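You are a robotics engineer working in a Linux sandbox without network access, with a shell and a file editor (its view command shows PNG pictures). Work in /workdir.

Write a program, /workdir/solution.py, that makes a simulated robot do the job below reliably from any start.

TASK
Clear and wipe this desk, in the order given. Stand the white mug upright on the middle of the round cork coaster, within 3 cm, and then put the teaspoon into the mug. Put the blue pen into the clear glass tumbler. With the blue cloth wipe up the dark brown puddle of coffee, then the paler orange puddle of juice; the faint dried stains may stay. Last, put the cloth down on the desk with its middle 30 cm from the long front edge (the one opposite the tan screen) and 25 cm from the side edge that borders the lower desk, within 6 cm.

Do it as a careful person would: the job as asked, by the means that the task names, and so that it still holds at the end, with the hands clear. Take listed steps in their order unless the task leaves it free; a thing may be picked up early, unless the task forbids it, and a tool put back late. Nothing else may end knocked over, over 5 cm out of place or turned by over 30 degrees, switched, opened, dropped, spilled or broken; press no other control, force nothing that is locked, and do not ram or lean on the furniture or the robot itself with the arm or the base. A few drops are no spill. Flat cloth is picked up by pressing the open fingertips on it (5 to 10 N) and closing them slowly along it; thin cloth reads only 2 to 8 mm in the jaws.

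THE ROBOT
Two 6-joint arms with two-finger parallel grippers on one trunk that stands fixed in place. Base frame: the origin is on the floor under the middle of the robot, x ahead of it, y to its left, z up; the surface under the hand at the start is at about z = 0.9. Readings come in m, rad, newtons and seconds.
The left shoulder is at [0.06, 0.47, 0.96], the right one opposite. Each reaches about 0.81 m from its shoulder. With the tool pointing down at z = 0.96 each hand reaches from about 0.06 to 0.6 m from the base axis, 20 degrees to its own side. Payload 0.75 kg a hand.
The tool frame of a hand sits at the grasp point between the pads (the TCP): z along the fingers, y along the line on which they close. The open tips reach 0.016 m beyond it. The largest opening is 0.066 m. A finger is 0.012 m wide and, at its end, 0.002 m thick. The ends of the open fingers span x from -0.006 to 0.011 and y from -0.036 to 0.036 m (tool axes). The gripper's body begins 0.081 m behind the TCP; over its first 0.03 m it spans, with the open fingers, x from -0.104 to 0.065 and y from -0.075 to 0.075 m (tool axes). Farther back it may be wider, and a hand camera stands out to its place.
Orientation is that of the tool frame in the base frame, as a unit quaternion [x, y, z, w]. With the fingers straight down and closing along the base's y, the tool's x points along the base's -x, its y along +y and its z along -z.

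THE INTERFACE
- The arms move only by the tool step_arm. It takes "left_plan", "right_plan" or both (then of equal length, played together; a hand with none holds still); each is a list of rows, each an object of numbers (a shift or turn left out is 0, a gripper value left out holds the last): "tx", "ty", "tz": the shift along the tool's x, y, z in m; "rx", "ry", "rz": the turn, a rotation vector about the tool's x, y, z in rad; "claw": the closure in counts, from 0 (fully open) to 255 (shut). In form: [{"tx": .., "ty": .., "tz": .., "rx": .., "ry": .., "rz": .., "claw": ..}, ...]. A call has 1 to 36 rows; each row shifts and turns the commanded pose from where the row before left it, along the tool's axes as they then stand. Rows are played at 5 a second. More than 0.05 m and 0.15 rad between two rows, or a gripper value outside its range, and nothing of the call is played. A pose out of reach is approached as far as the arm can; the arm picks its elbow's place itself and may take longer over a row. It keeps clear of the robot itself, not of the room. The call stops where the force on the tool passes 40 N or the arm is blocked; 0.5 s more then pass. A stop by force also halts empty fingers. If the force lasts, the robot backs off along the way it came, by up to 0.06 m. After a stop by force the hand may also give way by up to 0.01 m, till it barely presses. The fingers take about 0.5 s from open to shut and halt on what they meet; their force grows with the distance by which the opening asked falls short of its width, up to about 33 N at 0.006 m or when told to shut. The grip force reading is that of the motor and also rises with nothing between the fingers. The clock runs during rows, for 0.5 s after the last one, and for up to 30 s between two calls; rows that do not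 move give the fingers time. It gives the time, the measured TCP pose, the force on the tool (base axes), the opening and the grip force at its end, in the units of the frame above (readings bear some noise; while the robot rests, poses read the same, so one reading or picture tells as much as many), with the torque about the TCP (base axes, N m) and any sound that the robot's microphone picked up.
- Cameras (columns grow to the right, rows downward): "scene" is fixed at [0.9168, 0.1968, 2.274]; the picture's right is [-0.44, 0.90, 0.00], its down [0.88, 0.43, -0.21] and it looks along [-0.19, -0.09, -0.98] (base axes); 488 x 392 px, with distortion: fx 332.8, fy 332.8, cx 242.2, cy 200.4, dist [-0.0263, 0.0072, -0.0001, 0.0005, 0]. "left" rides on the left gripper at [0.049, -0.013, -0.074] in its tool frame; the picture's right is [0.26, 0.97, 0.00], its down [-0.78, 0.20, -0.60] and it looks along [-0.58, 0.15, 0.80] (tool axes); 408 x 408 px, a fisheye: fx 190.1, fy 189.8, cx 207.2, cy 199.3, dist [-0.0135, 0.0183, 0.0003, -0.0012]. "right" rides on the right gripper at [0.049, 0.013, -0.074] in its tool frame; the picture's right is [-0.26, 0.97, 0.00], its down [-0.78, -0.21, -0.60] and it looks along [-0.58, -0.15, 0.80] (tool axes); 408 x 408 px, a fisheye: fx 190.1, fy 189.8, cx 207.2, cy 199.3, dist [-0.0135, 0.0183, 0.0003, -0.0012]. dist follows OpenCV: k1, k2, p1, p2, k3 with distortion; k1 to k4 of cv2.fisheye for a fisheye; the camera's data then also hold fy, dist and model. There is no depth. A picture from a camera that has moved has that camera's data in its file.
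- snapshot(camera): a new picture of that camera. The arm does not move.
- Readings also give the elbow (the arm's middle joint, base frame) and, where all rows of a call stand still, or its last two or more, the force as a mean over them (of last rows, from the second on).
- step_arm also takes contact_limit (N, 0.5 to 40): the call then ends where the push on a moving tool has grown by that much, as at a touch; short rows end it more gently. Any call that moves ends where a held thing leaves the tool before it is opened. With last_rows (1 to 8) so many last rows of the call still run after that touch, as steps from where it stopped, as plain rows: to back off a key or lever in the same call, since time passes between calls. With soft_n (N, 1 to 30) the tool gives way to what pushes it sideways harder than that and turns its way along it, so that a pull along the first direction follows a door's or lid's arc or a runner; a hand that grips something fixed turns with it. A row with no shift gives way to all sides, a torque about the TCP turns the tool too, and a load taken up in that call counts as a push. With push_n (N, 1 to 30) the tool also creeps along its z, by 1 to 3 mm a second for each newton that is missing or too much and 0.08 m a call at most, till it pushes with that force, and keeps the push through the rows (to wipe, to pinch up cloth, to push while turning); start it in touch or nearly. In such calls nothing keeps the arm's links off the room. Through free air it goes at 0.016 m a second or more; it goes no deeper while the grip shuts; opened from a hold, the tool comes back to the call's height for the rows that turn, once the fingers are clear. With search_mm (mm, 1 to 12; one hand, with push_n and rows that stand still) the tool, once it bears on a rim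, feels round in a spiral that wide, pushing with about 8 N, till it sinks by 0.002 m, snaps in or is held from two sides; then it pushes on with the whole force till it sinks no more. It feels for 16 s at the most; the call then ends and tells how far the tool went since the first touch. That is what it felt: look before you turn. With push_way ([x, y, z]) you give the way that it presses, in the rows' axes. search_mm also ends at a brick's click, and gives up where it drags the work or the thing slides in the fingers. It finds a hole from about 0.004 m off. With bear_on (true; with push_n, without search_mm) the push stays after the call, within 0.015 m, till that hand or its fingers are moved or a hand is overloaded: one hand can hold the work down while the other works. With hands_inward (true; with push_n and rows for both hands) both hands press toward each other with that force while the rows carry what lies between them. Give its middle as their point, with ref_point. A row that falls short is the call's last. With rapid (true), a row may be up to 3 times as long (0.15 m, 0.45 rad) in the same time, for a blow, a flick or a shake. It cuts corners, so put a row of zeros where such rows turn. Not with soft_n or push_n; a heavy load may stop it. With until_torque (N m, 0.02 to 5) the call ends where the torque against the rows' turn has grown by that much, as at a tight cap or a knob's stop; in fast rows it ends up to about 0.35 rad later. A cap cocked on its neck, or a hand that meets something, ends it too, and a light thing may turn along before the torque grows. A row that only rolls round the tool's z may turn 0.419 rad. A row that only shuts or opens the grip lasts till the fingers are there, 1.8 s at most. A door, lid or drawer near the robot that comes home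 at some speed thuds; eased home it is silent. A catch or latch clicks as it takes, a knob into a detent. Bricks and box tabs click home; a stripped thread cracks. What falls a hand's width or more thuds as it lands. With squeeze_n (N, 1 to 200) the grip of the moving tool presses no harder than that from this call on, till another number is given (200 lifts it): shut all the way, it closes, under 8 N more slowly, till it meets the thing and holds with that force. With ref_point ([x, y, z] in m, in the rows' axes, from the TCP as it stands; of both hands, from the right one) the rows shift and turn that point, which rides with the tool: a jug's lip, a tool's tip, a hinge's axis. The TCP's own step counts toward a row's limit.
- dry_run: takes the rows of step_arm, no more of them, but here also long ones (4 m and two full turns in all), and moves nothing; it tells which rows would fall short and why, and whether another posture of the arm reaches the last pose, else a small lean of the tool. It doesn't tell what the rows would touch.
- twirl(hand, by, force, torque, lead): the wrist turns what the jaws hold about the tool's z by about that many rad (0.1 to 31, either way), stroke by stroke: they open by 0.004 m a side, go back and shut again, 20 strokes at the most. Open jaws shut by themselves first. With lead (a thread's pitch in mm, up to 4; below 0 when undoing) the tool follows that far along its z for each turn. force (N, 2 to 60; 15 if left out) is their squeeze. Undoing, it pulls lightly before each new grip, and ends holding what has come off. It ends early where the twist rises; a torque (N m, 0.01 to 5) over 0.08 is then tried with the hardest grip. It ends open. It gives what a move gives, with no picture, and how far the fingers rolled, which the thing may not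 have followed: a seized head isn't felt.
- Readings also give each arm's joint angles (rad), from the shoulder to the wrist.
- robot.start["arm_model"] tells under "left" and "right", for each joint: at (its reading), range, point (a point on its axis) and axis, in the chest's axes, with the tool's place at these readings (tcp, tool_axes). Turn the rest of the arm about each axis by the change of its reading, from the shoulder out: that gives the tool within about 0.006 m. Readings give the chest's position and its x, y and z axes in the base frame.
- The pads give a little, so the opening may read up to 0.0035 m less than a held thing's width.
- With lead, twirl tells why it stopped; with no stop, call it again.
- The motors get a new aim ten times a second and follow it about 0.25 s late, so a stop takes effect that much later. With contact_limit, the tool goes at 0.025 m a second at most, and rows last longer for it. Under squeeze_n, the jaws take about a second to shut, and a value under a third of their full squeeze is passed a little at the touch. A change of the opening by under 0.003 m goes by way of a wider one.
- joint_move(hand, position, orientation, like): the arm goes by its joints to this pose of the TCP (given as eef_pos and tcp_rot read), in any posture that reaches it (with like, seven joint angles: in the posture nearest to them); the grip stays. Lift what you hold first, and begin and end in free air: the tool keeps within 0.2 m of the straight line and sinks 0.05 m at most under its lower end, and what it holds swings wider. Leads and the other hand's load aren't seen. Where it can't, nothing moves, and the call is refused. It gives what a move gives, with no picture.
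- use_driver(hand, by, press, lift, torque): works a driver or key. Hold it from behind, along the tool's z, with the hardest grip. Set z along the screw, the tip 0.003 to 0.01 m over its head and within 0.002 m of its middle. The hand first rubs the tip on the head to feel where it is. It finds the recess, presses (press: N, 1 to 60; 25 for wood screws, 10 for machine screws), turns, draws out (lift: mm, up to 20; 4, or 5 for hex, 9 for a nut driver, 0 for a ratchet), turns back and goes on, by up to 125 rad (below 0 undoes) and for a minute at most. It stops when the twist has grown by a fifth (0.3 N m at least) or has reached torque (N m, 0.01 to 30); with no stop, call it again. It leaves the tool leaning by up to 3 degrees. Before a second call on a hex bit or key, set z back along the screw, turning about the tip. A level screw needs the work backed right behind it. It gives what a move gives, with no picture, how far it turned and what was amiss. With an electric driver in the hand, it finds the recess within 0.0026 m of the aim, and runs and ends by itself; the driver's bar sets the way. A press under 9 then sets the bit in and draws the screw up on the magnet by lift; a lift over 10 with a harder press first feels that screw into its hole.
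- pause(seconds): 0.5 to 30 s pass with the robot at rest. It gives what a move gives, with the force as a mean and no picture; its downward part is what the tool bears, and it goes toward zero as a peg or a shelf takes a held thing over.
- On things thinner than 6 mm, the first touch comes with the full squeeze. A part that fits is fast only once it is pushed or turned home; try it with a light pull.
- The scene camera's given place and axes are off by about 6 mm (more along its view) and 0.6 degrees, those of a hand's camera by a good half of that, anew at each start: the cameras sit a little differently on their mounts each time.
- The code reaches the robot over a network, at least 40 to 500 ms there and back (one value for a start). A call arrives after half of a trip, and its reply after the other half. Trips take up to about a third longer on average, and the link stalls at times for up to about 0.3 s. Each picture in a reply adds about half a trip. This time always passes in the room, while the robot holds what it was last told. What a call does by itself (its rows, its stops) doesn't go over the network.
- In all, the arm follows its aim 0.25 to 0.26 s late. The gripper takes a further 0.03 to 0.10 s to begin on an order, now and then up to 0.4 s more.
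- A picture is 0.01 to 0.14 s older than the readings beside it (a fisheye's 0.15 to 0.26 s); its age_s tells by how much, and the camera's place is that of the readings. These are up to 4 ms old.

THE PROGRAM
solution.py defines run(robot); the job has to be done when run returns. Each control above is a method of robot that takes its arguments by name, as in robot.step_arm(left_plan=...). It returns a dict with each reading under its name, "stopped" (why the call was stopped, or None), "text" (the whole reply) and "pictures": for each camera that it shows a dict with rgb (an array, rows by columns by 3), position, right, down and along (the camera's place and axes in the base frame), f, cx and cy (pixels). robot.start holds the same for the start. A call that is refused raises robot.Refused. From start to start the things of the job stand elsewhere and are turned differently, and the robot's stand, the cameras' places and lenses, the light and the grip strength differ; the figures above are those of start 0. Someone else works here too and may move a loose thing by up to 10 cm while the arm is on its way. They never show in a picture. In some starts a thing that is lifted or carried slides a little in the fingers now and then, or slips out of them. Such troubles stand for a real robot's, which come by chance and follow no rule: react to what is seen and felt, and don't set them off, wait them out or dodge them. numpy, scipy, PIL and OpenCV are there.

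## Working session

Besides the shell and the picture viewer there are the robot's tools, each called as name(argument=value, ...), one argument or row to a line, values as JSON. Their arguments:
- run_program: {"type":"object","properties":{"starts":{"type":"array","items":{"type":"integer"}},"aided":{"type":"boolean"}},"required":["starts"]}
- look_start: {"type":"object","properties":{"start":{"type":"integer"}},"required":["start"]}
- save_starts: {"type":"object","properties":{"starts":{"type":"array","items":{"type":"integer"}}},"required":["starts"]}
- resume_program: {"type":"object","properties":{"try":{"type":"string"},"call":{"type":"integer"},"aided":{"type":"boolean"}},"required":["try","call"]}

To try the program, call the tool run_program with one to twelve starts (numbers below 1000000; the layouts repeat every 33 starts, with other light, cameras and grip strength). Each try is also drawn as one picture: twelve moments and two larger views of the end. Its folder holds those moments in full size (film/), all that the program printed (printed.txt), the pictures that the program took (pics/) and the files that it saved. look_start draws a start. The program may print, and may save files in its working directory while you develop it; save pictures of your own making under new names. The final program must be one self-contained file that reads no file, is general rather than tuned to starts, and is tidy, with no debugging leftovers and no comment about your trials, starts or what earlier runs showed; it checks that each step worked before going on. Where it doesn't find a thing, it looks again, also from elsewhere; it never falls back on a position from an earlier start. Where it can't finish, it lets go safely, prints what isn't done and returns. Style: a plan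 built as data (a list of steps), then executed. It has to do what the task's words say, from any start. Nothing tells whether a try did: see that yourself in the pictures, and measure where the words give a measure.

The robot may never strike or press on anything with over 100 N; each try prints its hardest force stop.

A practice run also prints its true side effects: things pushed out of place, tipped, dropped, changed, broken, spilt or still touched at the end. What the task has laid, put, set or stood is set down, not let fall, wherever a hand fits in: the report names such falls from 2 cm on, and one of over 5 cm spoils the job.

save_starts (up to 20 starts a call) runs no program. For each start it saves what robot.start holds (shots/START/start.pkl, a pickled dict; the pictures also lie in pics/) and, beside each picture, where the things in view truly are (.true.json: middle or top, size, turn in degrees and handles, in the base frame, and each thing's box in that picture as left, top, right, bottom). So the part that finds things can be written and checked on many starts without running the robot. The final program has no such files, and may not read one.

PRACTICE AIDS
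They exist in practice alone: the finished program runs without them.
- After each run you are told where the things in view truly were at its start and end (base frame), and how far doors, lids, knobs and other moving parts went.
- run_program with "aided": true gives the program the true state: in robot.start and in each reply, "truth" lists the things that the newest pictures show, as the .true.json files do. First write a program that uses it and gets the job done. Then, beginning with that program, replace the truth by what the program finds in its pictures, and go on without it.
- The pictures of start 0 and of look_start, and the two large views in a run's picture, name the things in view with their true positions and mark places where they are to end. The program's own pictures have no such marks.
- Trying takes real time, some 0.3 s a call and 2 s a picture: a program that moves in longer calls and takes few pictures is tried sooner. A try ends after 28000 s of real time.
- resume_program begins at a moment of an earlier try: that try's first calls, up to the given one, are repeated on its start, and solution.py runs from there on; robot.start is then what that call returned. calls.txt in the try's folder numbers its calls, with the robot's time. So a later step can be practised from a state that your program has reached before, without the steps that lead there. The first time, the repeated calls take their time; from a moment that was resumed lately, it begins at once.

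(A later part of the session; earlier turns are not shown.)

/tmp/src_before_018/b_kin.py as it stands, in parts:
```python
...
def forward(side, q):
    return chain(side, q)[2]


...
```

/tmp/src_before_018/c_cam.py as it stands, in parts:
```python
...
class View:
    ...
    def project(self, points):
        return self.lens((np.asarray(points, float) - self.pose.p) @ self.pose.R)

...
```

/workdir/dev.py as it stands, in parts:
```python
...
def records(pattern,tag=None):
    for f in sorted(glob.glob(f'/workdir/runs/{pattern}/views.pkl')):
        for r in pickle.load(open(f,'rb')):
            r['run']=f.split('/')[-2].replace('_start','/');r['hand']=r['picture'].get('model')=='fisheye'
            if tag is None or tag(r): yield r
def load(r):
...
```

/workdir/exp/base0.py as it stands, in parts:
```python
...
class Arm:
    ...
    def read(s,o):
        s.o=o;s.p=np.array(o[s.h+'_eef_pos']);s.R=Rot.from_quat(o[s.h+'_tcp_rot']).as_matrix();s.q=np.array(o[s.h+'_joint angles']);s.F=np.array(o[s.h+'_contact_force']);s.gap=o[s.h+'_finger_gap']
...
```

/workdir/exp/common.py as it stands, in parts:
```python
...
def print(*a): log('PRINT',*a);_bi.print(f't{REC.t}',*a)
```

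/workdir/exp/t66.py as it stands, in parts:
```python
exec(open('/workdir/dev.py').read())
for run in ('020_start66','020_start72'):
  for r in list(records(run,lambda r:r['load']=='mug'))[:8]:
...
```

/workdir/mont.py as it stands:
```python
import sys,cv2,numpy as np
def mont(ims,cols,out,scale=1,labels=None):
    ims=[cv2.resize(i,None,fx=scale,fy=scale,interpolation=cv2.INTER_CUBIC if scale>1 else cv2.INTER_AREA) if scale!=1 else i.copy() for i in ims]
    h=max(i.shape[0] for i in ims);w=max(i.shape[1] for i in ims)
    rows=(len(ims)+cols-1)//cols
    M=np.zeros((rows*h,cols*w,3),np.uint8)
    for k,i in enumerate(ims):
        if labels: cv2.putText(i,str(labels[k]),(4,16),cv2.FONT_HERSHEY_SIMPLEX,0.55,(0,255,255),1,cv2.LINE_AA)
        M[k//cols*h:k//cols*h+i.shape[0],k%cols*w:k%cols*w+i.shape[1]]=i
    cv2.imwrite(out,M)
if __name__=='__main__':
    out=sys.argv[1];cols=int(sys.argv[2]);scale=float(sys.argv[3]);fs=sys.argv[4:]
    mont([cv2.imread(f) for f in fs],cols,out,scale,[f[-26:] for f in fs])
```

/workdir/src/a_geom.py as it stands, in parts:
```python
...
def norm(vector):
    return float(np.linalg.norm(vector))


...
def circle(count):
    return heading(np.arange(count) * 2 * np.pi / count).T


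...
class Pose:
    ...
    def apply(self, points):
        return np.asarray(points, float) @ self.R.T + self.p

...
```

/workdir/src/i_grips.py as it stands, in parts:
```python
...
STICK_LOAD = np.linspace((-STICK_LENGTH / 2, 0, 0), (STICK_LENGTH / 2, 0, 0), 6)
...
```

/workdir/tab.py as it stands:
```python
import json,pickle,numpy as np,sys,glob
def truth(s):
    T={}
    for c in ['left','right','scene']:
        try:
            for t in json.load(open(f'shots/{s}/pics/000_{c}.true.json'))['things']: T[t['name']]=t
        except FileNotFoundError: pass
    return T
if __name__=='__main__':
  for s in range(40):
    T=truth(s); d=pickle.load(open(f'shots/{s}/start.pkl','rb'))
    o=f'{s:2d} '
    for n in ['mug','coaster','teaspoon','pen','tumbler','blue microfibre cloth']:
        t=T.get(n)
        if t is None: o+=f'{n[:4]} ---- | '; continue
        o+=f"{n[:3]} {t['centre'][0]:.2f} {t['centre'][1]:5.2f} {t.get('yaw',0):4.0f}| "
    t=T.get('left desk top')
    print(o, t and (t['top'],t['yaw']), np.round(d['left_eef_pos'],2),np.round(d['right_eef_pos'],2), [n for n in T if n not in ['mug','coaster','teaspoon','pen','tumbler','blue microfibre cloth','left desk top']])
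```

```bash
cd /workdir && cat exp/common.py exp/e7.py; cat trk.py
```

```text
import time as _time, sys as _sys, copy as _copy
_w0=_time.time()
NAMES={'mug':'mug','coaster':'coaster','spoon':'teaspoon','pen':'pen','tumbler':'tumbler','cloth':'blue microfibre cloth'}
VIEWS=[];CELL=[None]
def _true(k):
    t=REC.truth.get(NAMES.get(k))
    return None if not t else np.array(t['centre'][:2])-(0.019*heading(np.radians(t.get('yaw',0))) if k=='mug' else 0)
def cmp(cell):
    o=''
    for k in (*NAMES,'coffee','juice'):
        if k not in cell.things: o+=f' {k} --'
        elif _true(k) is None: o+=f' {k} @{np.round(cell.desk.measure(cell.things[k].xy),3)}'
        else: o+=f' {k} {np.round((cell.things[k].xy-_true(k))*1e3).astype(int)}({cell.things[k].score:.2f})'
    log('MAP',o)
def tr(*names):
    for k in names:
        t=REC.truth.get(NAMES.get(k))
        if t: log('     TRUE',k,{a:b for a,b in t.items() if a not in('name','box','handles','size','corners','own_corners')})
def _head(): return f'  #{len(REC.calls)-1} t{REC.t} w{int(_time.time()-_w0)}'
def _stack():
    f=_sys._getframe(2);o=[]
    while f and f.f_code.co_name not in('execute','run'):
        if not f.f_code.co_name.startswith(('_','<')): o.append(f.f_code.co_name)
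        f=f.f_back
    return '/'.join(o[::-1])
def _wrap(owner,name,after):
    f0=getattr(owner,name) if not isinstance(owner,dict) else owner[name]
    def _w(*a,**k):
        r=f0(*a,**k);after(r,*a,**k);return r
    if isinstance(owner,dict): owner[name]=_w
    else: setattr(owner,name,_w)
def _fol(r,s,*a,**k):
    log(_head(),_stack(),s.side,'p',s.pose.p.round(3),'err',np.round((s.pose.p-forward(s.side,s.aim).p)*1e3).astype(int),'F',s.force,'gap',s.gap)
    c=CELL[0]
    if c and c.load and NAMES[c.load] in REC.fresh:
        t=REC.truth[NAMES[c.load]];e=s.pose@c.grip.held
        log('       held',c.load,'off',np.round((np.array(t['centre'])-e.apply((0.019,0,0.047) if c.load=='mug' else (0,0,0.046*(c.load=='tumbler'))))*1e3).astype(int),{a:b for a,b in t.items() if a not in('name','box','handles','size','corners','own_corners')})
_wrap(Arm,'follow',_fol)
_wrap(Arm,'grip',lambda r,s,*a,**k:log(_head(),_stack(),s.side,'grip',a,'p',s.pose.p.round(3),'gap',s.gap))
_wrap(Cell,'__init__',lambda r,s,*a:CELL.__setitem__(0,s))
_wrap(Cell,'note',lambda r,s,*a:cmp(s))
_wrap(Cell,'calibrate',lambda r,s,a:log('X',s.calibration.x.round(6).tolist(),s.desk))
_wrap(Calibration,'solve',lambda r,s:log('miss',r,len(s.sightings)))
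def _ft(r,view,desk,names=(),known=None,near=None,*a):
    near=near and near.xy
    if near is not None: log('   GLANCE','hand' if view.fisheye else 'scene',names,{k:(np.round((t.xy-near)*1e3).astype(int),round(t.score,2),round(t.angle,2)) for k,t in r.items()},'true',None if _true(names[0]) is None else np.round((_true(names[0])-near)*1e3).astype(int))
_wrap(globals(),'find_things',_ft)
_v0=View.__init__
def _vi(s,p): _v0(s,p);s.picture=p
View.__init__=_vi
def _fin(r,c,view):
    p={k:v for k,v in view.picture.items() if k!='rgb'};p['png']=cv2.imencode('.png',view.rgb[...,::-1])[1]
    VIEWS.append(dict(tag=_stack(),call=len(REC.calls)-1,t=REC.t,picture=p,pose=(view.pose.p,view.pose.R),seen=np.packbits(view.seen),desk=c.desk and dict(vars(c.desk)),
        things={k:dict(vars(t)) for k,t in c.things.items()},puddles={k:dict(vars(t)) for k,t in c.puddles.items()},name=_glanced[0],load=c.load,in_cups=dict(c.in_cups),truth=_copy.deepcopy(REC.truth),
        arms={k:(a.q,a.gap) for k,a in c.arms.items()},grip=c.grip and (c.grip.side,c.grip.held.p,c.grip.held.R,c.grip.grasp.p,c.grip.grasp.R)))
_wrap(Cell,'finish',_fin)
_glanced=[None];_g0=Cell.glance
def _gl(s,name):
    _glanced[0]=name;return _g0(s,name)
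Cell.glance=_gl
def _rf(c,name,plan,planned=None):
    if planned: log('PLANNED',name,planned.purpose,planned.side,f'cost {planned.cost:.2f} tilt {np.degrees(np.arccos(-planned.grasp.R[2,2])):.0f}',joints_for(planned.side,planned.grasp).round(2),'->',planned.delivery and joints_for(planned.side,planned.delivery[-1]).round(2))
    def _p():
        t0=_time.process_time();g=plan()
        if g: log('PLAN',name,g.purpose,g.side,f'cost {g.cost:.2f} tilt {np.degrees(np.arccos(-g.grasp.R[2,2])):.0f}',joints_for(g.side,g.grasp).round(2),'->',g.delivery and joints_for(g.side,g.delivery[-1]).round(2),f'cpu {_time.process_time()-t0:.1f}')
        return g
    return _rf0(c,name,_p,planned)
_rf0=reach_for;reach_for=_rf
_wrap(globals(),'change_at',lambda r,*a:log('   CHANGE',round(r*1e6)))
_wrap(globals(),'is_dry',lambda r,*a:log('   DRY',r))
import builtins as _bi
def print(*a): log('PRINT',*a);_bi.print(f't{REC.t}',*a)
ATTEMPTS=8
import pickle,sys,numpy as np
c=pickle.load(open(f'/workdir/runs/{sys.argv[1]}/calls.pkl','rb'));last={}
for i,(n,k,o) in enumerate(c):
    for t in o.get('truth') or []:
        if t['name'] in sys.argv[2:]:
            p=np.array(t['centre']);l=last.get(t['name'])
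            if l is None or np.linalg.norm(p-l[0])>0.004: print(i,o.get('t'),t['name'],p,t.get('yaw'),t.get('tilt'),'prev seen',l and l[1])
            last[t['name']]=(p if l is None or np.linalg.norm(p-l[0])>0.004 else l[0],i)
```

```bash
cd /workdir && python trk.py 021_start68 teaspoon | tail -8; python exp/settle.py 2>&1 | tail -50
```

```text
173 235.5 teaspoon [ 0.442 -0.011  0.907] 80.0 0 prev seen 172
193 266.6 teaspoon [ 0.443 -0.02   0.969] 82.0 3 prev seen 192
194 274.5 teaspoon [ 0.582 -0.066  1.116] -35.0 87 prev seen 193
195 276.6 teaspoon [ 0.604 -0.079  1.1  ] 170.0 89 prev seen 194
198 279.6 teaspoon [ 0.639 -0.028  1.087] 175.0 89 prev seen 197
201 283.5 teaspoon [ 0.637 -0.03   1.   ] 158.0 90 prev seen 200
202 285.1 teaspoon [ 0.638 -0.03   0.983] 172.0 89 prev seen 201
205 289.2 teaspoon [ 0.654 -0.017  0.979] -144.0 72 prev seen 204
False 0 019/65 -1.0 3.4 pitch 0 twist 8.0 fwd 5 in -3 dz 3
False 0 020/75 1.0 4.8 pitch 2 twist 2.0 fwd -1 in -1 dz 0
False 15 019/40 -1.0 5.3 pitch 1 twist 3.0 fwd 4 in 2 dz 3
False 15 019/59 -1.0 3.7 pitch 2 twist 7.0 fwd 6 in 0 dz 5
False 15 019/61 -1.0 4.4 pitch 1 twist 2.0 fwd 0 in -2 dz 4
False 15 019/62 -1.0 4.3 pitch 2 twist 11.0 fwd 6 in 0 dz 4
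False 15 020/106 -1.0 3.6 pitch 1 twist 7.0 fwd 4 in -1 dz 4
False 25 019/34 -1.0 6.5 pitch 1 twist 1.0 fwd 1 in -1 dz 3
False 25 019/44 -1.0 5.3 pitch 6 twist 7.0 fwd 2 in 3 dz 9
False 25 019/64 -1.0 4.1 pitch 7 twist 13.0 fwd 9 in 1 dz 8
False 25 020/67 -1.0 6.8 pitch 1 twist 5.0 fwd 3 in -3 dz 4
False 25 020/69 -1.0 5.1 pitch 3 twist 7.0 fwd 5 in 0 dz -2
False 25 020/74 -1.0 6.6 pitch 1 twist 8.0 fwd 4 in 0 dz 0
False 25 020/77 -1.0 6.7 pitch 1 twist -1.0 fwd -2 in 2 dz 2
False 33 019/55 -1.0 6.4 pitch 5 twist 6.0 fwd 6 in 1 dz 3
False 33 019/63 -1.0 7.9 pitch 2 twist -3.0 fwd -1 in 1 dz 4
False 33 020/70 -1.0 6.6 pitch 6 twist 4.0 fwd 4 in 0 dz 8
False 33 020/72 -1.0 7.1 pitch 4 twist 8.0 fwd 7 in 0 dz 2
False 33 020/72 -1.0 7.4 pitch 2 twist 8.0 fwd 5 in 0 dz 2
False 41 020/66 -1.0 6.2 pitch 7 twist 15.0 fwd 9 in 0 dz -1
False 41 020/66 -1.0 6.3 pitch 14 twist 12.0 fwd 14 in -2 dz -1
False 49 019/60 -1.0 8.2 pitch 7 twist 3.0 fwd 7 in 1 dz 3
False 49 020/76 -1.0 7.0 pitch 12 twist 16.0 fwd 16 in -1 dz 4
False 56 019/54 -1.0 7.8 pitch 11 twist 8.0 fwd 12 in 9 dz 3
True 15 021/78 -1.0 3.9 pitch 2 twist 11.0 fwd 6 in 2 dz 8
True 25 021/100 -1.0 5.8 pitch 1 twist 2.0 fwd 1 in -5 dz 1
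True 41 021/91 -1.0 6.7 pitch 12 twist 15.0 fwd 15 in 0 dz 1
True 41 021/91 -1.0 7.9 pitch 5 twist 19.0 fwd 10 in -4 dz 0
True 49 021/109 -1.0 8.1 pitch 8 twist 12.0 fwd 12 in -4 dz -2
True 49 021/80 -1.0 8.4 pitch 4 twist 14.0 fwd 9 in -8 dz -1
True 49 021/80 -1.0 8.9 pitch 4 twist 9.0 fwd 5 in -10 dz 1
True 49 021/82 -1.0 6.8 pitch 10 twist 8.0 fwd 10 in -6 dz 1
True 49 021/91 -1.0 6.7 pitch 11 twist 15.0 fwd 15 in -4 dz 3
True 49 021/93 -1.0 4.9 pitch 16 twist 17.0 fwd 21 in -1 dz 7
True 56 021/68 -1.0 6.0 pitch 13 twist 16.0 fwd 21 in -2 dz -3
True 56 021/68 -1.0 6.9 pitch 8 twist 19.0 fwd 17 in -1 dz -4
True 56 021/71 -1.0 7.4 pitch 8 twist 10.0 fwd 13 in -2 dz 0
True 56 021/79 -1.0 8.7 pitch 6 twist 8.0 fwd 12 in -6 dz -1
True 56 021/86 -1.0 7.4 pitch 6 twist 11.0 fwd 11 in -4 dz 0
True 56 021/87 -1.0 7.2 pitch 9 twist 21.0 fwd 21 in -1 dz 2
```

View /workdir/runs/021_start68/film.png

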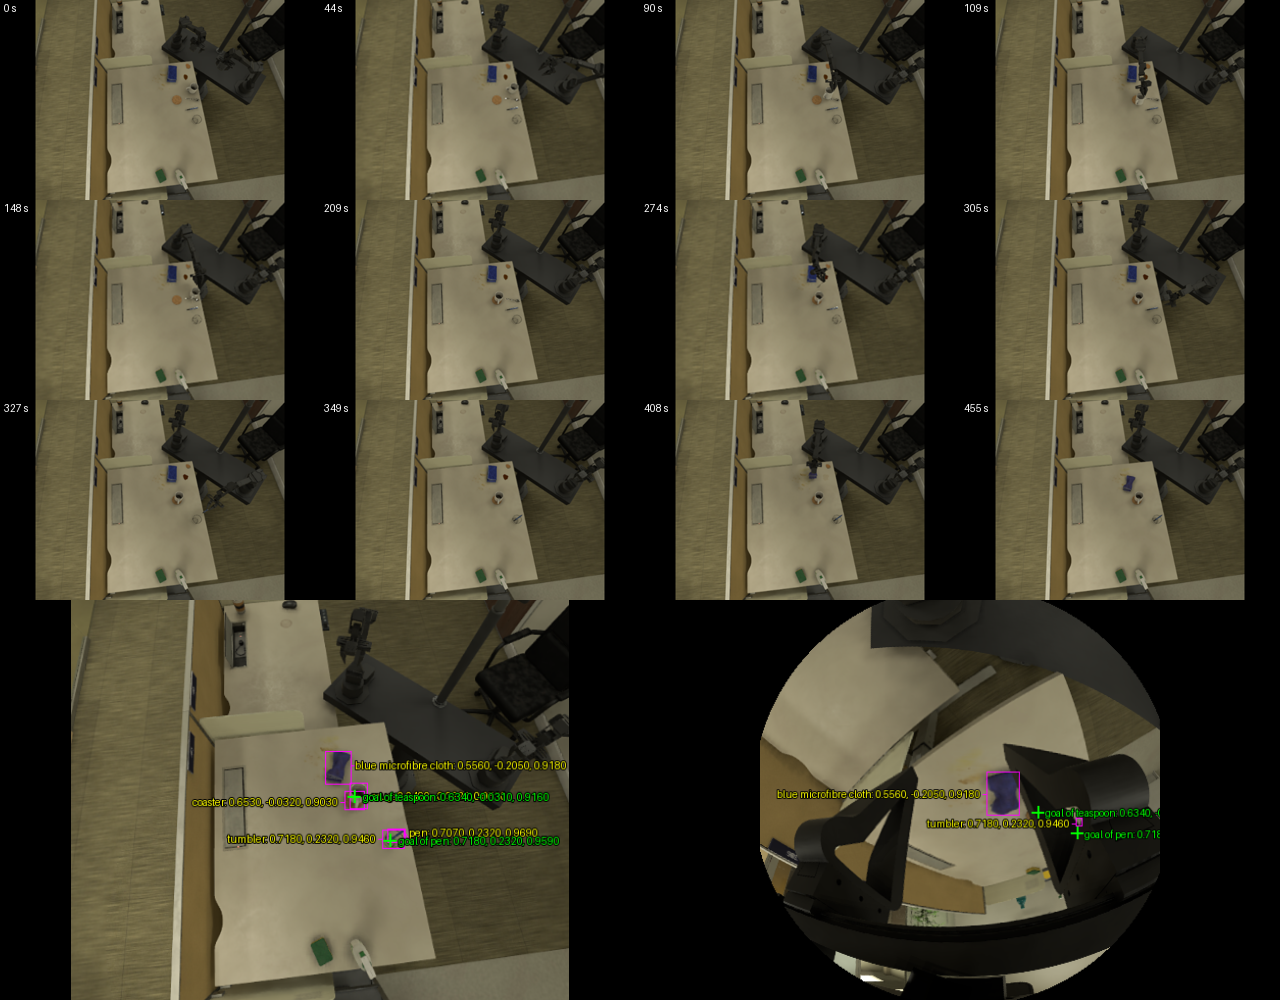

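```bash
cd /workdir && for r in $(grep -l "PLAN tumbler" runs/01[6-9]*/log.txt runs/02*/log.txt); do echo $r; grep -E "PLAN tumbler|held tumbler" $r | cut -c1-150; done | head -70
```

```text
runs/019_start34/log.txt
PLAN tumbler insert left cost 2.32 tilt 49 [ 0.77  0.37  1.55 -0.75  0.57  1.02] -> [ 0.37  0.75  0.88 -0.14  0.65 -0.01] cpu 0.6
       held tumbler off [14 -1  2] {'centre': [0.545, 0.157, 0.952], 'yaw': -146.0, 'tilt': 7, 'foot_top_z': [0.901, 1.003]}
       held tumbler off [18 -2 -2] {'centre': [0.738, 0.265, 0.952], 'yaw': -148.0, 'tilt': 11, 'foot_top_z': [0.897, 1.007]}
       held tumbler off [19 -3 -2] {'centre': [0.742, 0.263, 0.956], 'yaw': -148.0, 'tilt': 11, 'foot_top_z': [0.901, 1.011]}
       held tumbler off [19 -2 -1] {'centre': [0.746, 0.263, 0.952], 'yaw': -148.0, 'tilt': 12, 'foot_top_z': [0.896, 1.007]}
       held tumbler off [19 -2  0] {'centre': [0.746, 0.263, 0.952], 'yaw': -147.0, 'tilt': 12, 'foot_top_z': [0.896, 1.008]}
PLAN tumbler insert left cost 1.88 tilt 56 [ 0.36  0.8   0.86 -0.17  0.51  0.21] -> [ 0.79  0.35  1.64 -1.09  0.49  1.1 ] cpu 0.1
       held tumbler off [10  1  4] {'centre': [0.752, 0.267, 0.95], 'yaw': -153.0, 'tilt': 8, 'foot_top_z': [0.898, 1.003]}
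       held tumbler off [10  3  5] {'centre': [0.543, 0.157, 0.96], 'yaw': -153.0, 'tilt': 8, 'foot_top_z': [0.907, 1.012]}
       held tumbler off [10  2  4] {'centre': [0.543, 0.158, 0.962], 'yaw': -153.0, 'tilt': 9, 'foot_top_z': [0.909, 1.016]}
       held tumbler off [10  2  4] {'centre': [0.543, 0.159, 0.951], 'yaw': -153.0, 'tilt': 9, 'foot_top_z': [0.897, 1.004]}
       held tumbler off [10  2  5] {'centre': [0.544, 0.159, 0.951], 'yaw': -153.0, 'tilt': 9, 'foot_top_z': [0.897, 1.004]}
       held tumbler off [10  2  5] {'centre': [0.544, 0.159, 0.951], 'yaw': -153.0, 'tilt': 9, 'foot_top_z': [0.897, 1.004]}
runs/019_start64/log.txt
PLAN tumbler insert left cost 3.21 tilt 49 [ 0.67  0.38  1.52 -0.29  0.4   0.37] -> [ 0.36  0.73  0.93  0.21  0.64 -0.46] cpu 0.5
       held tumbler off [4 1 1] {'centre': [0.562, 0.147, 0.953], 'yaw': 136.0, 'tilt': 5, 'foot_top_z': [0.902, 1.003]}
       held tumbler off [8 0 1] {'centre': [0.721, 0.236, 0.951], 'yaw': 131.0, 'tilt': 9, 'foot_top_z': [0.897, 1.005]}
       held tumbler off [ 9 -2  2] {'centre': [0.724, 0.235, 0.956], 'yaw': 130.0, 'tilt': 9, 'foot_top_z': [0.902, 1.011]}
       held tumbler off [10 -2  3] {'centre': [0.727, 0.232, 0.952], 'yaw': 128.0, 'tilt': 11, 'foot_top_z': [0.896, 1.007]}
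       held tumbler off [11 -2  3] {'centre': [0.729, 0.232, 0.952], 'yaw': 128.0, 'tilt': 12, 'foot_top_z': [0.896, 1.008]}
PLAN tumbler insert left cost 1.36 tilt 49 [ 0.36  0.77  0.85  0.19  0.68 -0.26] -> [ 0.67  0.38  1.52 -0.29  0.4   0.18] cpu 0.1
       held tumbler off [6 2 0] {'centre': [0.724, 0.234, 0.949], 'yaw': 120.0, 'tilt': 6, 'foot_top_z': [0.898, 1.0]}
       held tumbler off [ 6  1 -2] {'centre': [0.565, 0.145, 0.953], 'yaw': 119.0, 'tilt': 6, 'foot_top_z': [0.902, 1.004]}
       held tumbler off [ 5  1 -2] {'centre': [0.564, 0.144, 0.957], 'yaw': 119.0, 'tilt': 6, 'foot_top_z': [0.906, 1.008]}
       held tumbler off [ 5  1 -1] {'centre': [0.564, 0.143, 0.949], 'yaw': 119.0, 'tilt': 6, 'foot_top_z': [0.898, 1.0]}
       held tumbler off [ 5  1 -2] {'centre': [0.565, 0.143, 0.949], 'yaw': 119.0, 'tilt': 6, 'foot_top_z': [0.898, 1.0]}
PLAN tumbler insert left cost 1.38 tilt 41 [ 0.67  0.44  1.36 -0.16  0.63  0.24] -> [ 0.32  0.65  1.02  0.19  0.78 -0.42] cpu 0.5
       held tumbler off [ 4 -2  3] {'centre': [0.566, 0.145, 0.953], 'yaw': 119.0, 'tilt': 4, 'foot_top_z': [0.903, 1.002]}
       held tumbler off [ 2 -1  3] {'centre': [0.691, 0.27, 0.959], 'yaw': 119.0, 'tilt': 4, 'foot_top_z': [0.909, 1.009]}
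       held tumbler off [ 2 -1  4] {'centre': [0.692, 0.27, 0.962], 'yaw': 120.0, 'tilt': 5, 'foot_top_z': [0.911, 1.012]}
       held tumbler off [ 2 -1  4] {'centre': [0.692, 0.27, 0.95], 'yaw': 119.0, 'tilt': 5, 'foot_top_z': [0.9, 1.001]}
       held tumbler off [ 2 -1  3] {'centre': [0.693, 0.27, 0.949], 'yaw': 119.0, 'tilt': 5, 'foot_top_z': [0.898, 0.999]}
       held tumbler off [ 2 -1  4] {'centre': [0.694, 0.269, 0.949], 'yaw': 119.0, 'tilt': 6, 'foot_top_z': [0.898, 1.0]}
PLAN tumbler insert left cost 0.68 tilt 41 [ 0.33  0.66  1.    0.18  0.78 -0.27] -> [ 0.67  0.44  1.36 -0.16  0.63  0.1 ] cpu 0.1
       held tumbler off [ 1 -1  3] {'centre': [0.69, 0.265, 0.955], 'yaw': 115.0, 'tilt': 3, 'foot_top_z': [0.907, 1.003]}
       held tumbler off [ 2 -1  2] {'centre': [0.563, 0.142, 0.956], 'yaw': 115.0, 'tilt': 3, 'foot_top_z': [0.908, 1.004]}
       held tumbler off [ 2 -1  1] {'centre': [0.562, 0.143, 0.958], 'yaw': 114.0, 'tilt': 3, 'foot_top_z': [0.91, 1.006]}
       held tumbler off [2 0 2] {'centre': [0.564, 0.143, 0.949], 'yaw': 114.0, 'tilt': 3, 'foot_top_z': [0.901, 0.998]}
       held tumbler off [2 0 2] {'centre': [0.564, 0.143, 0.948], 'yaw': 114.0, 'tilt': 3, 'foot_top_z': [0.9, 0.996]}
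       held tumbler off [2 0 1] {'centre': [0.565, 0.142, 0.948], 'yaw': 114.0, 'tilt': 4, 'foot_top_z': [0.899, 0.997]}
PLAN tumbler insert left cost 1.44 tilt 41 [ 0.67  0.45  1.36 -0.17  0.63  0.25] -> [ 0.33  0.65  1.02  0.18  0.78 -0.41] cpu 0.6
       held tumbler off [0 0 4] {'centre': [0.56, 0.14, 0.957], 'yaw': 113.0, 'tilt': 4, 'foot_top_z': [0.907, 1.006]}
       held tumbler off [-1  1  6] {'centre': [0.688, 0.269, 0.959], 'yaw': 113.0, 'tilt': 4, 'foot_top_z': [0.909, 1.009]}
       held tumbler off [0 1 5] {'centre': [0.688, 0.269, 0.962], 'yaw': 113.0, 'tilt': 4, 'foot_top_z': [0.912, 1.012]}
       held tumbler off [0 2 6] {'centre': [0.689, 0.269, 0.952], 'yaw': 113.0, 'tilt': 4, 'foot_top_z': [0.902, 1.001]}
       held tumbler off [0 2 5] {'centre': [0.688, 0.269, 0.948], 'yaw': 113.0, 'tilt': 4, 'foot_top_z': [0.899, 0.998]}
       held tumbler off [-1  1  5] {'centre': [0.689, 0.269, 0.948], 'yaw': 112.0, 'tilt': 4, 'foot_top_z': [0.899, 0.998]}
       held tumbler off [0 2 5] {'centre': [0.689, 0.269, 0.948], 'yaw': 112.0, 'tilt': 4, 'foot_top_z': [0.899, 0.998]}
PLAN tumbler insert left cost 0.69 tilt 41 [ 0.33  0.63  1.06  0.19  0.76 -0.29] -> [ 0.67  0.45  1.36 -0.17  0.63  0.11] cpu 0.1
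       held tumbler off [1 0 4] {'centre': [0.686, 0.272, 0.956], 'yaw': 115.0, 'tilt': 3, 'foot_top_z': [0.907, 1.004]}
       held tumbler off [ 2 -1  1] {'centre': [0.562, 0.139, 0.955], 'yaw': 115.0, 'tilt': 3, 'foot_top_z': [0.907, 1.003]}
       held tumbler off [1 0 2] {'centre': [0.561, 0.14, 0.957], 'yaw': 115.0, 'tilt': 3, 'foot_top_z': [0.909, 1.004]}
       held tumbler off [ 1 -1  2] {'centre': [0.562, 0.139, 0.951], 'yaw': 115.0, 'tilt': 3, 'foot_top_z': [0.902, 0.999]}
       held tumbler off [2 0 1] {'centre': [0.562, 0.139, 0.948], 'yaw': 115.0, 'tilt': 4, 'foot_top_z': [0.899, 0.997]}
       held tumbler off [2 0 2] {'centre': [0.563, 0.138, 0.948], 'yaw': 114.0, 'tilt': 4, 'foot_top_z': [0.899, 0.997]}
PLAN tumbler insert left cost 1.53 tilt 41 [ 0.68  0.45  1.35 -0.17  0.64  0.26] -> [ 0.33  0.65  1.02  0.18  0.78 -0.4 ] cpu 0.7
       held tumbler off [1 2 5] {'centre': [0.56, 0.138, 0.957], 'yaw': 113.0, 'tilt': 6, 'foot_top_z': [0.906, 1.009]}
       held tumbler off [-1  1  5] {'centre': [0.686, 0.268, 0.961], 'yaw': 113.0, 'tilt': 4, 'foot_top_z': [0.912, 1.011]}
       held tumbler off [0 1 7] {'centre': [0.689, 0.27, 0.963], 'yaw': 113.0, 'tilt': 5, 'foot_top_z': [0.914, 1.013]}
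       held tumbler off [0 2 6] {'centre': [0.689, 0.269, 0.953], 'yaw': 113.0, 'tilt': 5, 'foot_top_z': [0.903, 1.002]}
       held tumbler off [0 1 6] {'centre': [0.688, 0.269, 0.948], 'yaw': 113.0, 'tilt': 4, 'foot_top_z': [0.899, 0.998]}
       held tumbler off [0 2 8] {'centre': [0.689, 0.269, 0.949], 'yaw': 113.0, 'tilt': 5, 'foot_top_z': [0.899, 0.998]}
       held tumbler off [0 1 7] {'centre': [0.69, 0.268, 0.949], 'yaw': 113.0, 'tilt': 5, 'foot_top_z': [0.899, 0.998]}
runs/020_start67/log.txt
PLAN tumbler insert left cost 2.26 tilt 49 [ 0.69  0.31  1.64 -0.36  0.36  0.44] -> [ 0.3   0.73  0.93  0.28  0.66 -0.56] cpu 0.6
       held tumbler off [ 6 -3  6] {'centre': [0.542, 0.154, 0.96], 'yaw': -137.0, 'tilt': 5, 'foot_top_z': [0.909, 1.01]}
       held tumbler off [ 6 -4  6] {'centre': [0.729, 0.263, 0.961], 'yaw': -138.0, 'tilt': 6, 'foot_top_z': [0.91, 1.012]}
       held tumbler off [ 6 -4  6] {'centre': [0.732, 0.263, 0.963], 'yaw': -138.0, 'tilt': 6, 'foot_top_z': [0.912, 1.014]}
       held tumbler off [ 7 -4  8] {'centre': [0.733, 0.262, 0.953], 'yaw': -138.0, 'tilt': 6, 'foot_top_z': [0.902, 1.003]}
```

```bash
cd /workdir && grep -nE "PLAN|PRINT|held spoon|insert" runs/021_start93/log.txt | cut -c1-200 | sed -n 1,40p; python trk.py 021_start93 teaspoon
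```

```text
26:PLAN mug insert right cost 1.37 tilt 49 [ 1.01  0.2   1.79 -0.82  0.5   1.09] -> [ 0.71  0.75  0.87  0.09  0.67 -0.12] cpu 2.6
73:PLANNED spoon relay right cost 1.19 tilt 25 [ 0.89  0.78  0.89 -0.08  1.04  0.19] -> [ 0.97  0.71  1.02 -0.39  1.6   2.04]
86:       held spoon off [-4 -1  4] {'centre': [0.459, 0.004, 0.97], 'yaw': -140.0, 'tilt': 14, 'foot_top_z': [0.959, 0.981]}
88:       held spoon off [-4 -3  1] {'centre': [0.402, -0.101, 0.945], 'yaw': 118.0, 'tilt': 14, 'foot_top_z': [0.934, 0.957]}
90:       held spoon off [-4 -2  3] {'centre': [0.404, -0.103, 0.918], 'yaw': 118.0, 'tilt': 14, 'foot_top_z': [0.907, 0.929]}
92:       held spoon off [-4 -2  2] {'centre': [0.404, -0.104, 0.908], 'yaw': 118.0, 'tilt': 14, 'foot_top_z': [0.897, 0.919]}
94:       held spoon off [-4 -2  2] {'centre': [0.404, -0.104, 0.907], 'yaw': 117.0, 'tilt': 15, 'foot_top_z': [0.896, 0.918]}
96:       held spoon off [-4 -2  2] {'centre': [0.405, -0.104, 0.907], 'yaw': 118.0, 'tilt': 15, 'foot_top_z': [0.896, 0.918]}
102:PLANNED spoon insert right cost 0.62 tilt 12 [ 0.64  0.51  1.33  0.22  1.27 -1.45] -> [ 0.9   0.67  1.2  -1.58  0.75 -1.36]
114:       held spoon off [-5 -1  3] {'centre': [0.413, -0.111, 0.979], 'yaw': 117.0, 'tilt': 5, 'foot_top_z': [0.97, 0.988]}
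115:  #110 t190.6 w681 put_into/insert/bring_to/carry/travel right p [ 0.519 -0.045  1.141] err [ 1  0 -8] F [-4.2 -6.4  0.7] gap 0.008
116:       held spoon off [21  0  4] {'centre': [0.551, -0.044, 1.1], 'yaw': 7.0, 'tilt': 119, 'foot_top_z': [1.035, 1.165]}
119:  #113 t193.7 w693 put_into/insert/bring_to/carry/travel right p [ 0.577 -0.038  1.137] err [ 1 -1  1] F [-15.6 -19.6  -5.1] gap 0.008
120:       held spoon off [20  0  3] {'centre': [0.609, -0.036, 1.095], 'yaw': 8.0, 'tilt': 120, 'foot_top_z': [1.03, 1.16]}
123:  #116 t197.5 w708 put_into/insert/lower/glide right p [ 0.579 -0.039  1.046] err [ 2 -2  5] F [2.2 4.  7.4] gap 0.0081
124:       held spoon off [31  4 13] {'centre': [0.622, -0.033, 1.014], 'yaw': 9.0, 'tilt': 136, 'foot_top_z': [0.96, 1.068]}
125:  #117 t199.1 w714 put_into/insert/lower/touch/glide right p [ 0.579 -0.038  1.03 ] err [ 3 -1  0] F [2.5 4.7 5.4] gap 0.0081
126:       held spoon off [39  6 21] {'centre': [0.631, -0.031, 1.006], 'yaw': 9.0, 'tilt': 151, 'foot_top_z': [0.965, 1.047]}
127:  #118 t200.1 w716 put_into/insert/lower/touch/glide right p [ 0.579 -0.038  1.026] err [ 3 -1 -1] F [-1.2 -0.9  4.7] gap 0.0081
128:       held spoon off [40  5 23] {'centre': [0.632, -0.032, 1.004], 'yaw': 8.0, 'tilt': 154, 'foot_top_z': [0.966, 1.042]}
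129:  #119 t200.9 w719 put_into/insert/lower/touch/glide right p [ 0.579 -0.038  1.02 ] err [ 3 -1 -3] F [-2.6 -3.7  4.4] gap 0.0081
130:       held spoon off [43  5 25] {'centre': [0.634, -0.032, 1.001], 'yaw': 8.0, 'tilt': 157, 'foot_top_z': [0.967, 1.036]}
131:  #120 t201.8 w722 put_into/insert/lower/touch/glide right p [ 0.579 -0.038  1.021] err [ 3 -1  1] F [2.6 3.1 6.1] gap 0.008
132:       held spoon off [42  6 25] {'centre': [0.634, -0.031, 1.001], 'yaw': 8.0, 'tilt': 157, 'foot_top_z': [0.967, 1.035]}
133:  #121 t202.6 w725 put_into/insert/lower/touch/glide right p [ 0.579 -0.039  1.017] err [ 2 -1  0] F [3.6 4.  5.4] gap 0.0078
134:       held spoon off [44  5 27] {'centre': [0.635, -0.032, 1.0], 'yaw': 8.0, 'tilt': 159, 'foot_top_z': [0.968, 1.033]}
135:  #122 t203.4 w728 put_into/insert/lower/touch/glide right p [ 0.579 -0.038  1.016] err [ 3 -1  1] F [3.6 2.2 6.3] gap 0.0078
136:       held spoon off [44  5 29] {'centre': [0.636, -0.031, 1.0], 'yaw': 7.0, 'tilt': 161, 'foot_top_z': [0.97, 1.03]}
137:  #123 t204.3 w730 put_into/insert/lower/touch/glide right p [ 0.579 -0.038  1.011] err [ 3  0 -1] F [3.1 2.1 6.1] gap 0.0
138:       held spoon off [79 25 14] {'centre': [0.671, -0.011, 0.98], 'yaw': -29.0, 'tilt': 116, 'foot_top_z': [0.913, 1.047]}
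140:PRINT On the way to the mug: the right arm stopped: stopped in row 1 (right hand): the held thing left the tool; the commanded pose is now the measured one
141:  #125 t207.3 w737 put_into/insert/let_go right grip (0.03, 4) p [ 0.579 -0.038  1.011] gap 0.0299
142:  #127 t210.3 w743 put_into/insert/let_go/withdraw/reach_first right p [ 0.53  -0.044  1.04 ] err [-1  0 -1] F [13.  16.6 -3.4] gap 0.0299
143:  #128 t212.1 w746 put_into/insert/let_go/withdraw/reach_first right p [ 0.502 -0.048  1.075] err [ 0  0 -1] F [13.3 16.6 -1.9] gap 0.0299
144:  #129 t218.6 w758 put_into/insert/survey/park/travel right p [ 0.23  -0.505  1.227] err [-3  0  2] F [6.5 0.3 7.9] gap 0.0299
148:PLANNED spoon nudge left cost 8.76 tilt 49 [ 0.67  0.79  1.05 -0.44  0.51 -0.44] -> [ 0.83  0.7   1.22 -0.69  0.53 -0.1 ]
169:PRINT While trying to put the teaspoon into the mug: no way to take the spoon was found
171:PRINT While trying to put the teaspoon into the mug: no way to take the spoon was found
173:PRINT While trying to put the teaspoon into the mug: no way to take the spoon was found
175:PRINT While trying to put the teaspoon into the mug: no way to take the spoon was found
0 0.0 teaspoon [0.47  0.015 0.907] -139.0 0 prev seen None
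86 144.1 teaspoon [0.459 0.004 0.97 ] -140.0 14 prev seen 85
87 149.4 teaspoon [ 0.402 -0.101  0.945] 118.0 14 prev seen 86
88 151.0 teaspoon [ 0.404 -0.103  0.918] 118.0 14 prev seen 87
89 152.7 teaspoon [ 0.404 -0.104  0.908] 118.0 14 prev seen 88
109 184.9 teaspoon [ 0.413 -0.111  0.979] 117.0 5 prev seen 108
110 190.6 teaspoon [ 0.551 -0.044  1.1  ] 7.0 119 prev seen 109
113 193.7 teaspoon [ 0.609 -0.036  1.095] 8.0 120 prev seen 112
116 197.5 teaspoon [ 0.622 -0.033  1.014] 9.0 136 prev seen 115
117 199.1 teaspoon [ 0.631 -0.031  1.006] 9.0 151 prev seen 116
119 200.9 teaspoon [ 0.634 -0.032  1.001] 8.0 157 prev seen 118
123 204.3 teaspoon [ 0.671 -0.011  0.98 ] -29.0 116 prev seen 122
124 205.1 teaspoon [0.634 0.053 0.908] -29.0 176 prev seen 123
145 243.7 teaspoon [0.606 0.03  0.907] 11.0 161 prev seen 144
146 245.6 teaspoon [0.607 0.026 0.908] 13.0 176 prev seen 145
```

```bash
cd /workdir && cat dev.py && cat > exp/stickoff.py <<'E'
exec(open('/workdir/dev.py').read())
rows=[]
for pat in ('018_*','019_*','020_*','021_*'):
  for r in records(pat,lambda r:r['load'] in('spoon','pen') and 'bring_to' in r['tag'] and r['tag'].endswith('hand_view')):
    side,hp,hR,gp,gR=r['grip'];tool=forward(side,r['arms'][side][0]);t=r['truth'].get({'spoon':'teaspoon','pen':'pen'}[r['load']])
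    e=tool@Pose(hp,hR)
    d=(np.array(t['centre'])-e.p)@e.R*1e3
    rows.append((round(norm(d)),r['run'],r['call'],r['load'],'roll',int(gR[2,0]>0.01),'tilt',round(np.degrees(np.arccos(-gR[2,2]))),d.round().astype(int),t['yaw'],t['tilt'],round(np.diff(t['foot_top_z'])[0],3),round(r['arms'][side][1]*1e3,1)))
print(len(rows))
for r in sorted(rows,key=lambda r:-r[0])[:24]: print(*r)
import collections
print(collections.Counter((r[3],r[5],r[7]) for r in rows))
print(np.percentile([r[-1] for r in rows if r[3]=='spoon'],[0,10,50,90,100]))
E
python exp/stickoff.py
```

```text
import glob,pickle,json,sys,time
src=''.join(open(f).read() for f in sorted(glob.glob('/workdir/src/*.py')))
exec(compile(src,'solution','exec'))
np.set_printoptions(precision=4,suppress=True,linewidth=200)
from mont import mont
from tab import truth
def start(s): return pickle.load(open(f'/workdir/shots/{s}/start.pkl','rb'))
def tone_img(t):
    return np.clip(np.dstack([128+t[...,0]*160-t[...,1]*300,128+t[...,0]*160+t[...,2]*300,128+t[...,0]*160+t[...,1]*300]),0,255).astype(np.uint8)
def true_desk(s):
    t=truth(s)['left desk top'];u=-heading(np.radians(t['yaw']));n=-leftward(u)
    return np.array(t['top'][:2])-0.6*u-0.52*n,u,n
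ALL=sorted(int(p.split('/')[-1]) for p in glob.glob('/workdir/shots/*'))
def rd(d,h): return Pose(np.array(d[h+'_eef_pos']),Rotation.from_quat(d[h+'_tcp_rot']).as_matrix())
def qq(d,h): return np.delete(d[h+'_joint angles'],2)
def scene_view(d,pic=None):
    v=View(pic or d['pictures']['scene'])
    for h in ('left','right'): hide_arm(v,h,qq(d,h),d[h+'_finger_gap'])
    return v.balance()
def draw(v,F,scale=4,crop=None,tone=False):
    im=cv2.resize(tone_img(v.tone) if tone else np.clip(v.rgb[...,::-1]*1.25,0,255).astype(np.uint8),None,fx=scale,fy=scale,interpolation=cv2.INTER_CUBIC)
    im[cv2.resize(v.seen.astype(np.uint8),im.shape[1::-1],interpolation=cv2.INTER_NEAREST)==0,2]=90
    def pl(P,closed=False,col=(0,255,0)): cv2.polylines(im,[((v.project(P)+0.5)*scale-0.5).round().astype(np.int32)],closed,col,1)
    for k,t in F.items():
        if k in('mug','tumbler'):
            z=DESK_Z+(MUG_HEIGHT if k=='mug' else GLASS_HEIGHT);pl(at_height(t.xy+0.039*circle(40),z),True)
            if k=='mug': pl(at_height([t.xy+r*heading(t.angle) for r in (0.04,0.078)],0.975))
        elif k in('pen','spoon'):
            a,b=t.ends();pl(at_height(np.linspace(a,b,8),0.905));pl(at_height(b+0.004*circle(8),0.905),True,(0,0,255))
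        elif len(t.outline): pl(at_height(t.outline,0.902),True)
    if crop is not None:
        c=(v.project(crop[0])*scale).astype(int);r=crop[1]*scale;im=np.pad(im,((r,r),(r,r),(0,0)))[c[1]:c[1]+2*r,c[0]:c[0]+2*r]
    return np.ascontiguousarray(im)

def calls(run): return pickle.load(open(f'/workdir/runs/{run}/calls.pkl','rb'))
def state_at(C,i):
    for n,k,o in C[i::-1]:
        if 'left_eef_pos' in o: return o

NAMES={'mug':'mug','coaster':'coaster','spoon':'teaspoon','pen':'pen','tumbler':'tumbler','cloth':'blue microfibre cloth'}
def records(pattern,tag=None):
    for f in sorted(glob.glob(f'/workdir/runs/{pattern}/views.pkl')):
        for r in pickle.load(open(f,'rb')):
            r['run']=f.split('/')[-2].replace('_start','/');r['hand']=r['picture'].get('model')=='fisheye'
            if tag is None or tag(r): yield r
def load(r):
    p=dict(r['picture']);p['rgb']=cv2.imdecode(p['png'],1)[...,::-1]
    v=View(p);v.pose=Pose(*r['pose']);v.seen=np.unpackbits(r['seen'])[:v.seen.size].reshape(v.seen.shape)>0
    D=r['desk'] and Desk(**r['desk'])
    if not r['hand']:
        v.seen[:]=True
        for h,a in r['arms'].items(): hide_arm(v,h,*a)
        if r['load'] in('spoon','pen'):
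            h=r['grip'][0];v.hide((forward(h,r['arms'][h][0])@Pose(*r['grip'][1:3])).apply(STICK_LOAD),1)
    return v.balance(D),D,{k:Thing(**t) for k,t in r['things'].items()}
def true_of(r,k):
    t=r['truth'].get(NAMES[k])
    if not t: return None
    a=np.radians(t.get('yaw',0));return Thing(np.array(t['centre'][:2])-(0.019*heading(a) if k=='mug' else 0),a,t['centre'][2])
175
30 020/66 139 spoon roll 0 tilt 12 [-12  -1  28] -56.0 93 0.141 3.8
30 020/66 142 spoon roll 0 tilt 12 [-11  -1  28] -71.0 93 0.141 3.8
21 021/93 111 spoon roll 0 tilt 12 [ -4   3 -20] 7.0 119 0.13 8.0
20 021/93 114 spoon roll 0 tilt 12 [ -3   2 -20] 8.0 120 0.13 8.0
19 021/78 81 spoon roll 0 tilt 38 [ 6 11 14] 130.0 95 0.143 1.9
18 018/58 132 pen roll 1 tilt 25 [ 15  -4 -10] 137.0 100 0.142 5.6
18 018/58 134 pen roll 1 tilt 25 [ 15  -4 -10] 137.0 100 0.141 5.6
18 021/78 79 spoon roll 0 tilt 38 [ 5 12 13] 141.0 93 0.143 1.9
16 019/65 138 pen roll 0 tilt 38 [10  4 13] 71.0 93 0.143 7.4
15 019/62 110 pen roll 0 tilt 38 [-11  10   2] -21.0 100 0.142 10.3
15 019/62 112 pen roll 0 tilt 38 [-11  11   2] -21.0 101 0.142 10.3
15 019/65 103 spoon roll 0 tilt 25 [ 9 -7 -9] 100.0 99 0.141 7.9
15 019/65 140 pen roll 0 tilt 38 [ 8  3 12] 80.0 93 0.143 7.4
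14 018/50 120 pen roll 0 tilt 12 [13  0  6] -159.0 90 0.143 6.5
14 018/50 123 pen roll 0 tilt 12 [13 -1  6] -156.0 89 0.143 6.5
14 018/51 112 pen roll 1 tilt 25 [ -1 -12   7] -1.0 90 0.142 7.9
14 019/59 109 pen roll 0 tilt 38 [-11   6   5] -22.0 102 0.142 11.0
14 019/65 100 spoon roll 0 tilt 25 [ 8 -7 -9] 102.0 98 0.141 7.9
14 020/77 189 pen roll 0 tilt 12 [13  0  3] 8.0 89 0.143 7.2
14 021/79 142 pen roll 0 tilt 12 [11  3  9] -165.0 90 0.142 8.2
13 018/45 66 spoon roll 0 tilt 38 [ 2 11 -6] -30.0 100 0.141 7.8
13 018/45 69 spoon roll 0 tilt 38 [ 2 11 -6] -20.0 100 0.14 7.8
13 018/51 110 pen roll 1 tilt 25 [ -1 -11   6] 174.0 91 0.142 7.9
13 020/72 139 pen roll 1 tilt 12 [-1 13 -1] -14.0 89 0.142 8.0
Counter({('spoon', 0, 12): 42, ('pen', 1, 25): 30, ('spoon', 0, 25): 27, ('pen', 0, 38): 20, ('pen', 0, 12): 14, ('spoon', 0, 38): 10, ('pen', 0, 25): 10, ('spoon', 1, 25): 8, ('pen', 1, 38): 6, ('spoon', 1, 12): 6, ('pen', 1, 12): 2})
[1.2 1.6 7.7 8.2 8.4]
```

```bash
cd /workdir && cat > exp/stickpics.py <<'E'
exec(open('/workdir/dev.py').read())
ims=[];seen=set()
for pat in ('021_start93','020_start66','021_start78','021_start79','018_start58','019_start62','020_start72'):
  for r in records(pat,lambda r:r['load'] in('spoon','pen') and 'bring_to' in r['tag'] and r['tag'].endswith('hand_view')):
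    if (r['run'],r['load']) in seen: continue
    seen.add((r['run'],r['load']))
    side,hp,hR,gp,gR=r['grip'];tool=forward(side,r['arms'][side][0]);e=tool@Pose(hp,hR)
    v,D,F=load(r);im=np.clip(v.rgb[...,::-1]*1.3,0,255).astype(np.uint8).copy()
    for u in v.project(e.apply(STICK_LOAD)): cv2.circle(im,tuple(u.round().astype(int)),2,(0,255,0),1)
    cv2.putText(im,r['run']+r['load'],(60,30),0,0.5,(0,255,255))
    ims.append(im[:,40:-40])
ims=ims[:12]
cv2.imwrite('/tmp/a.png',np.vstack([np.hstack(ims[i:i+4]) for i in range(0,12,4)]))
E
python exp/stickpics.py
```

```text
(no output)
```

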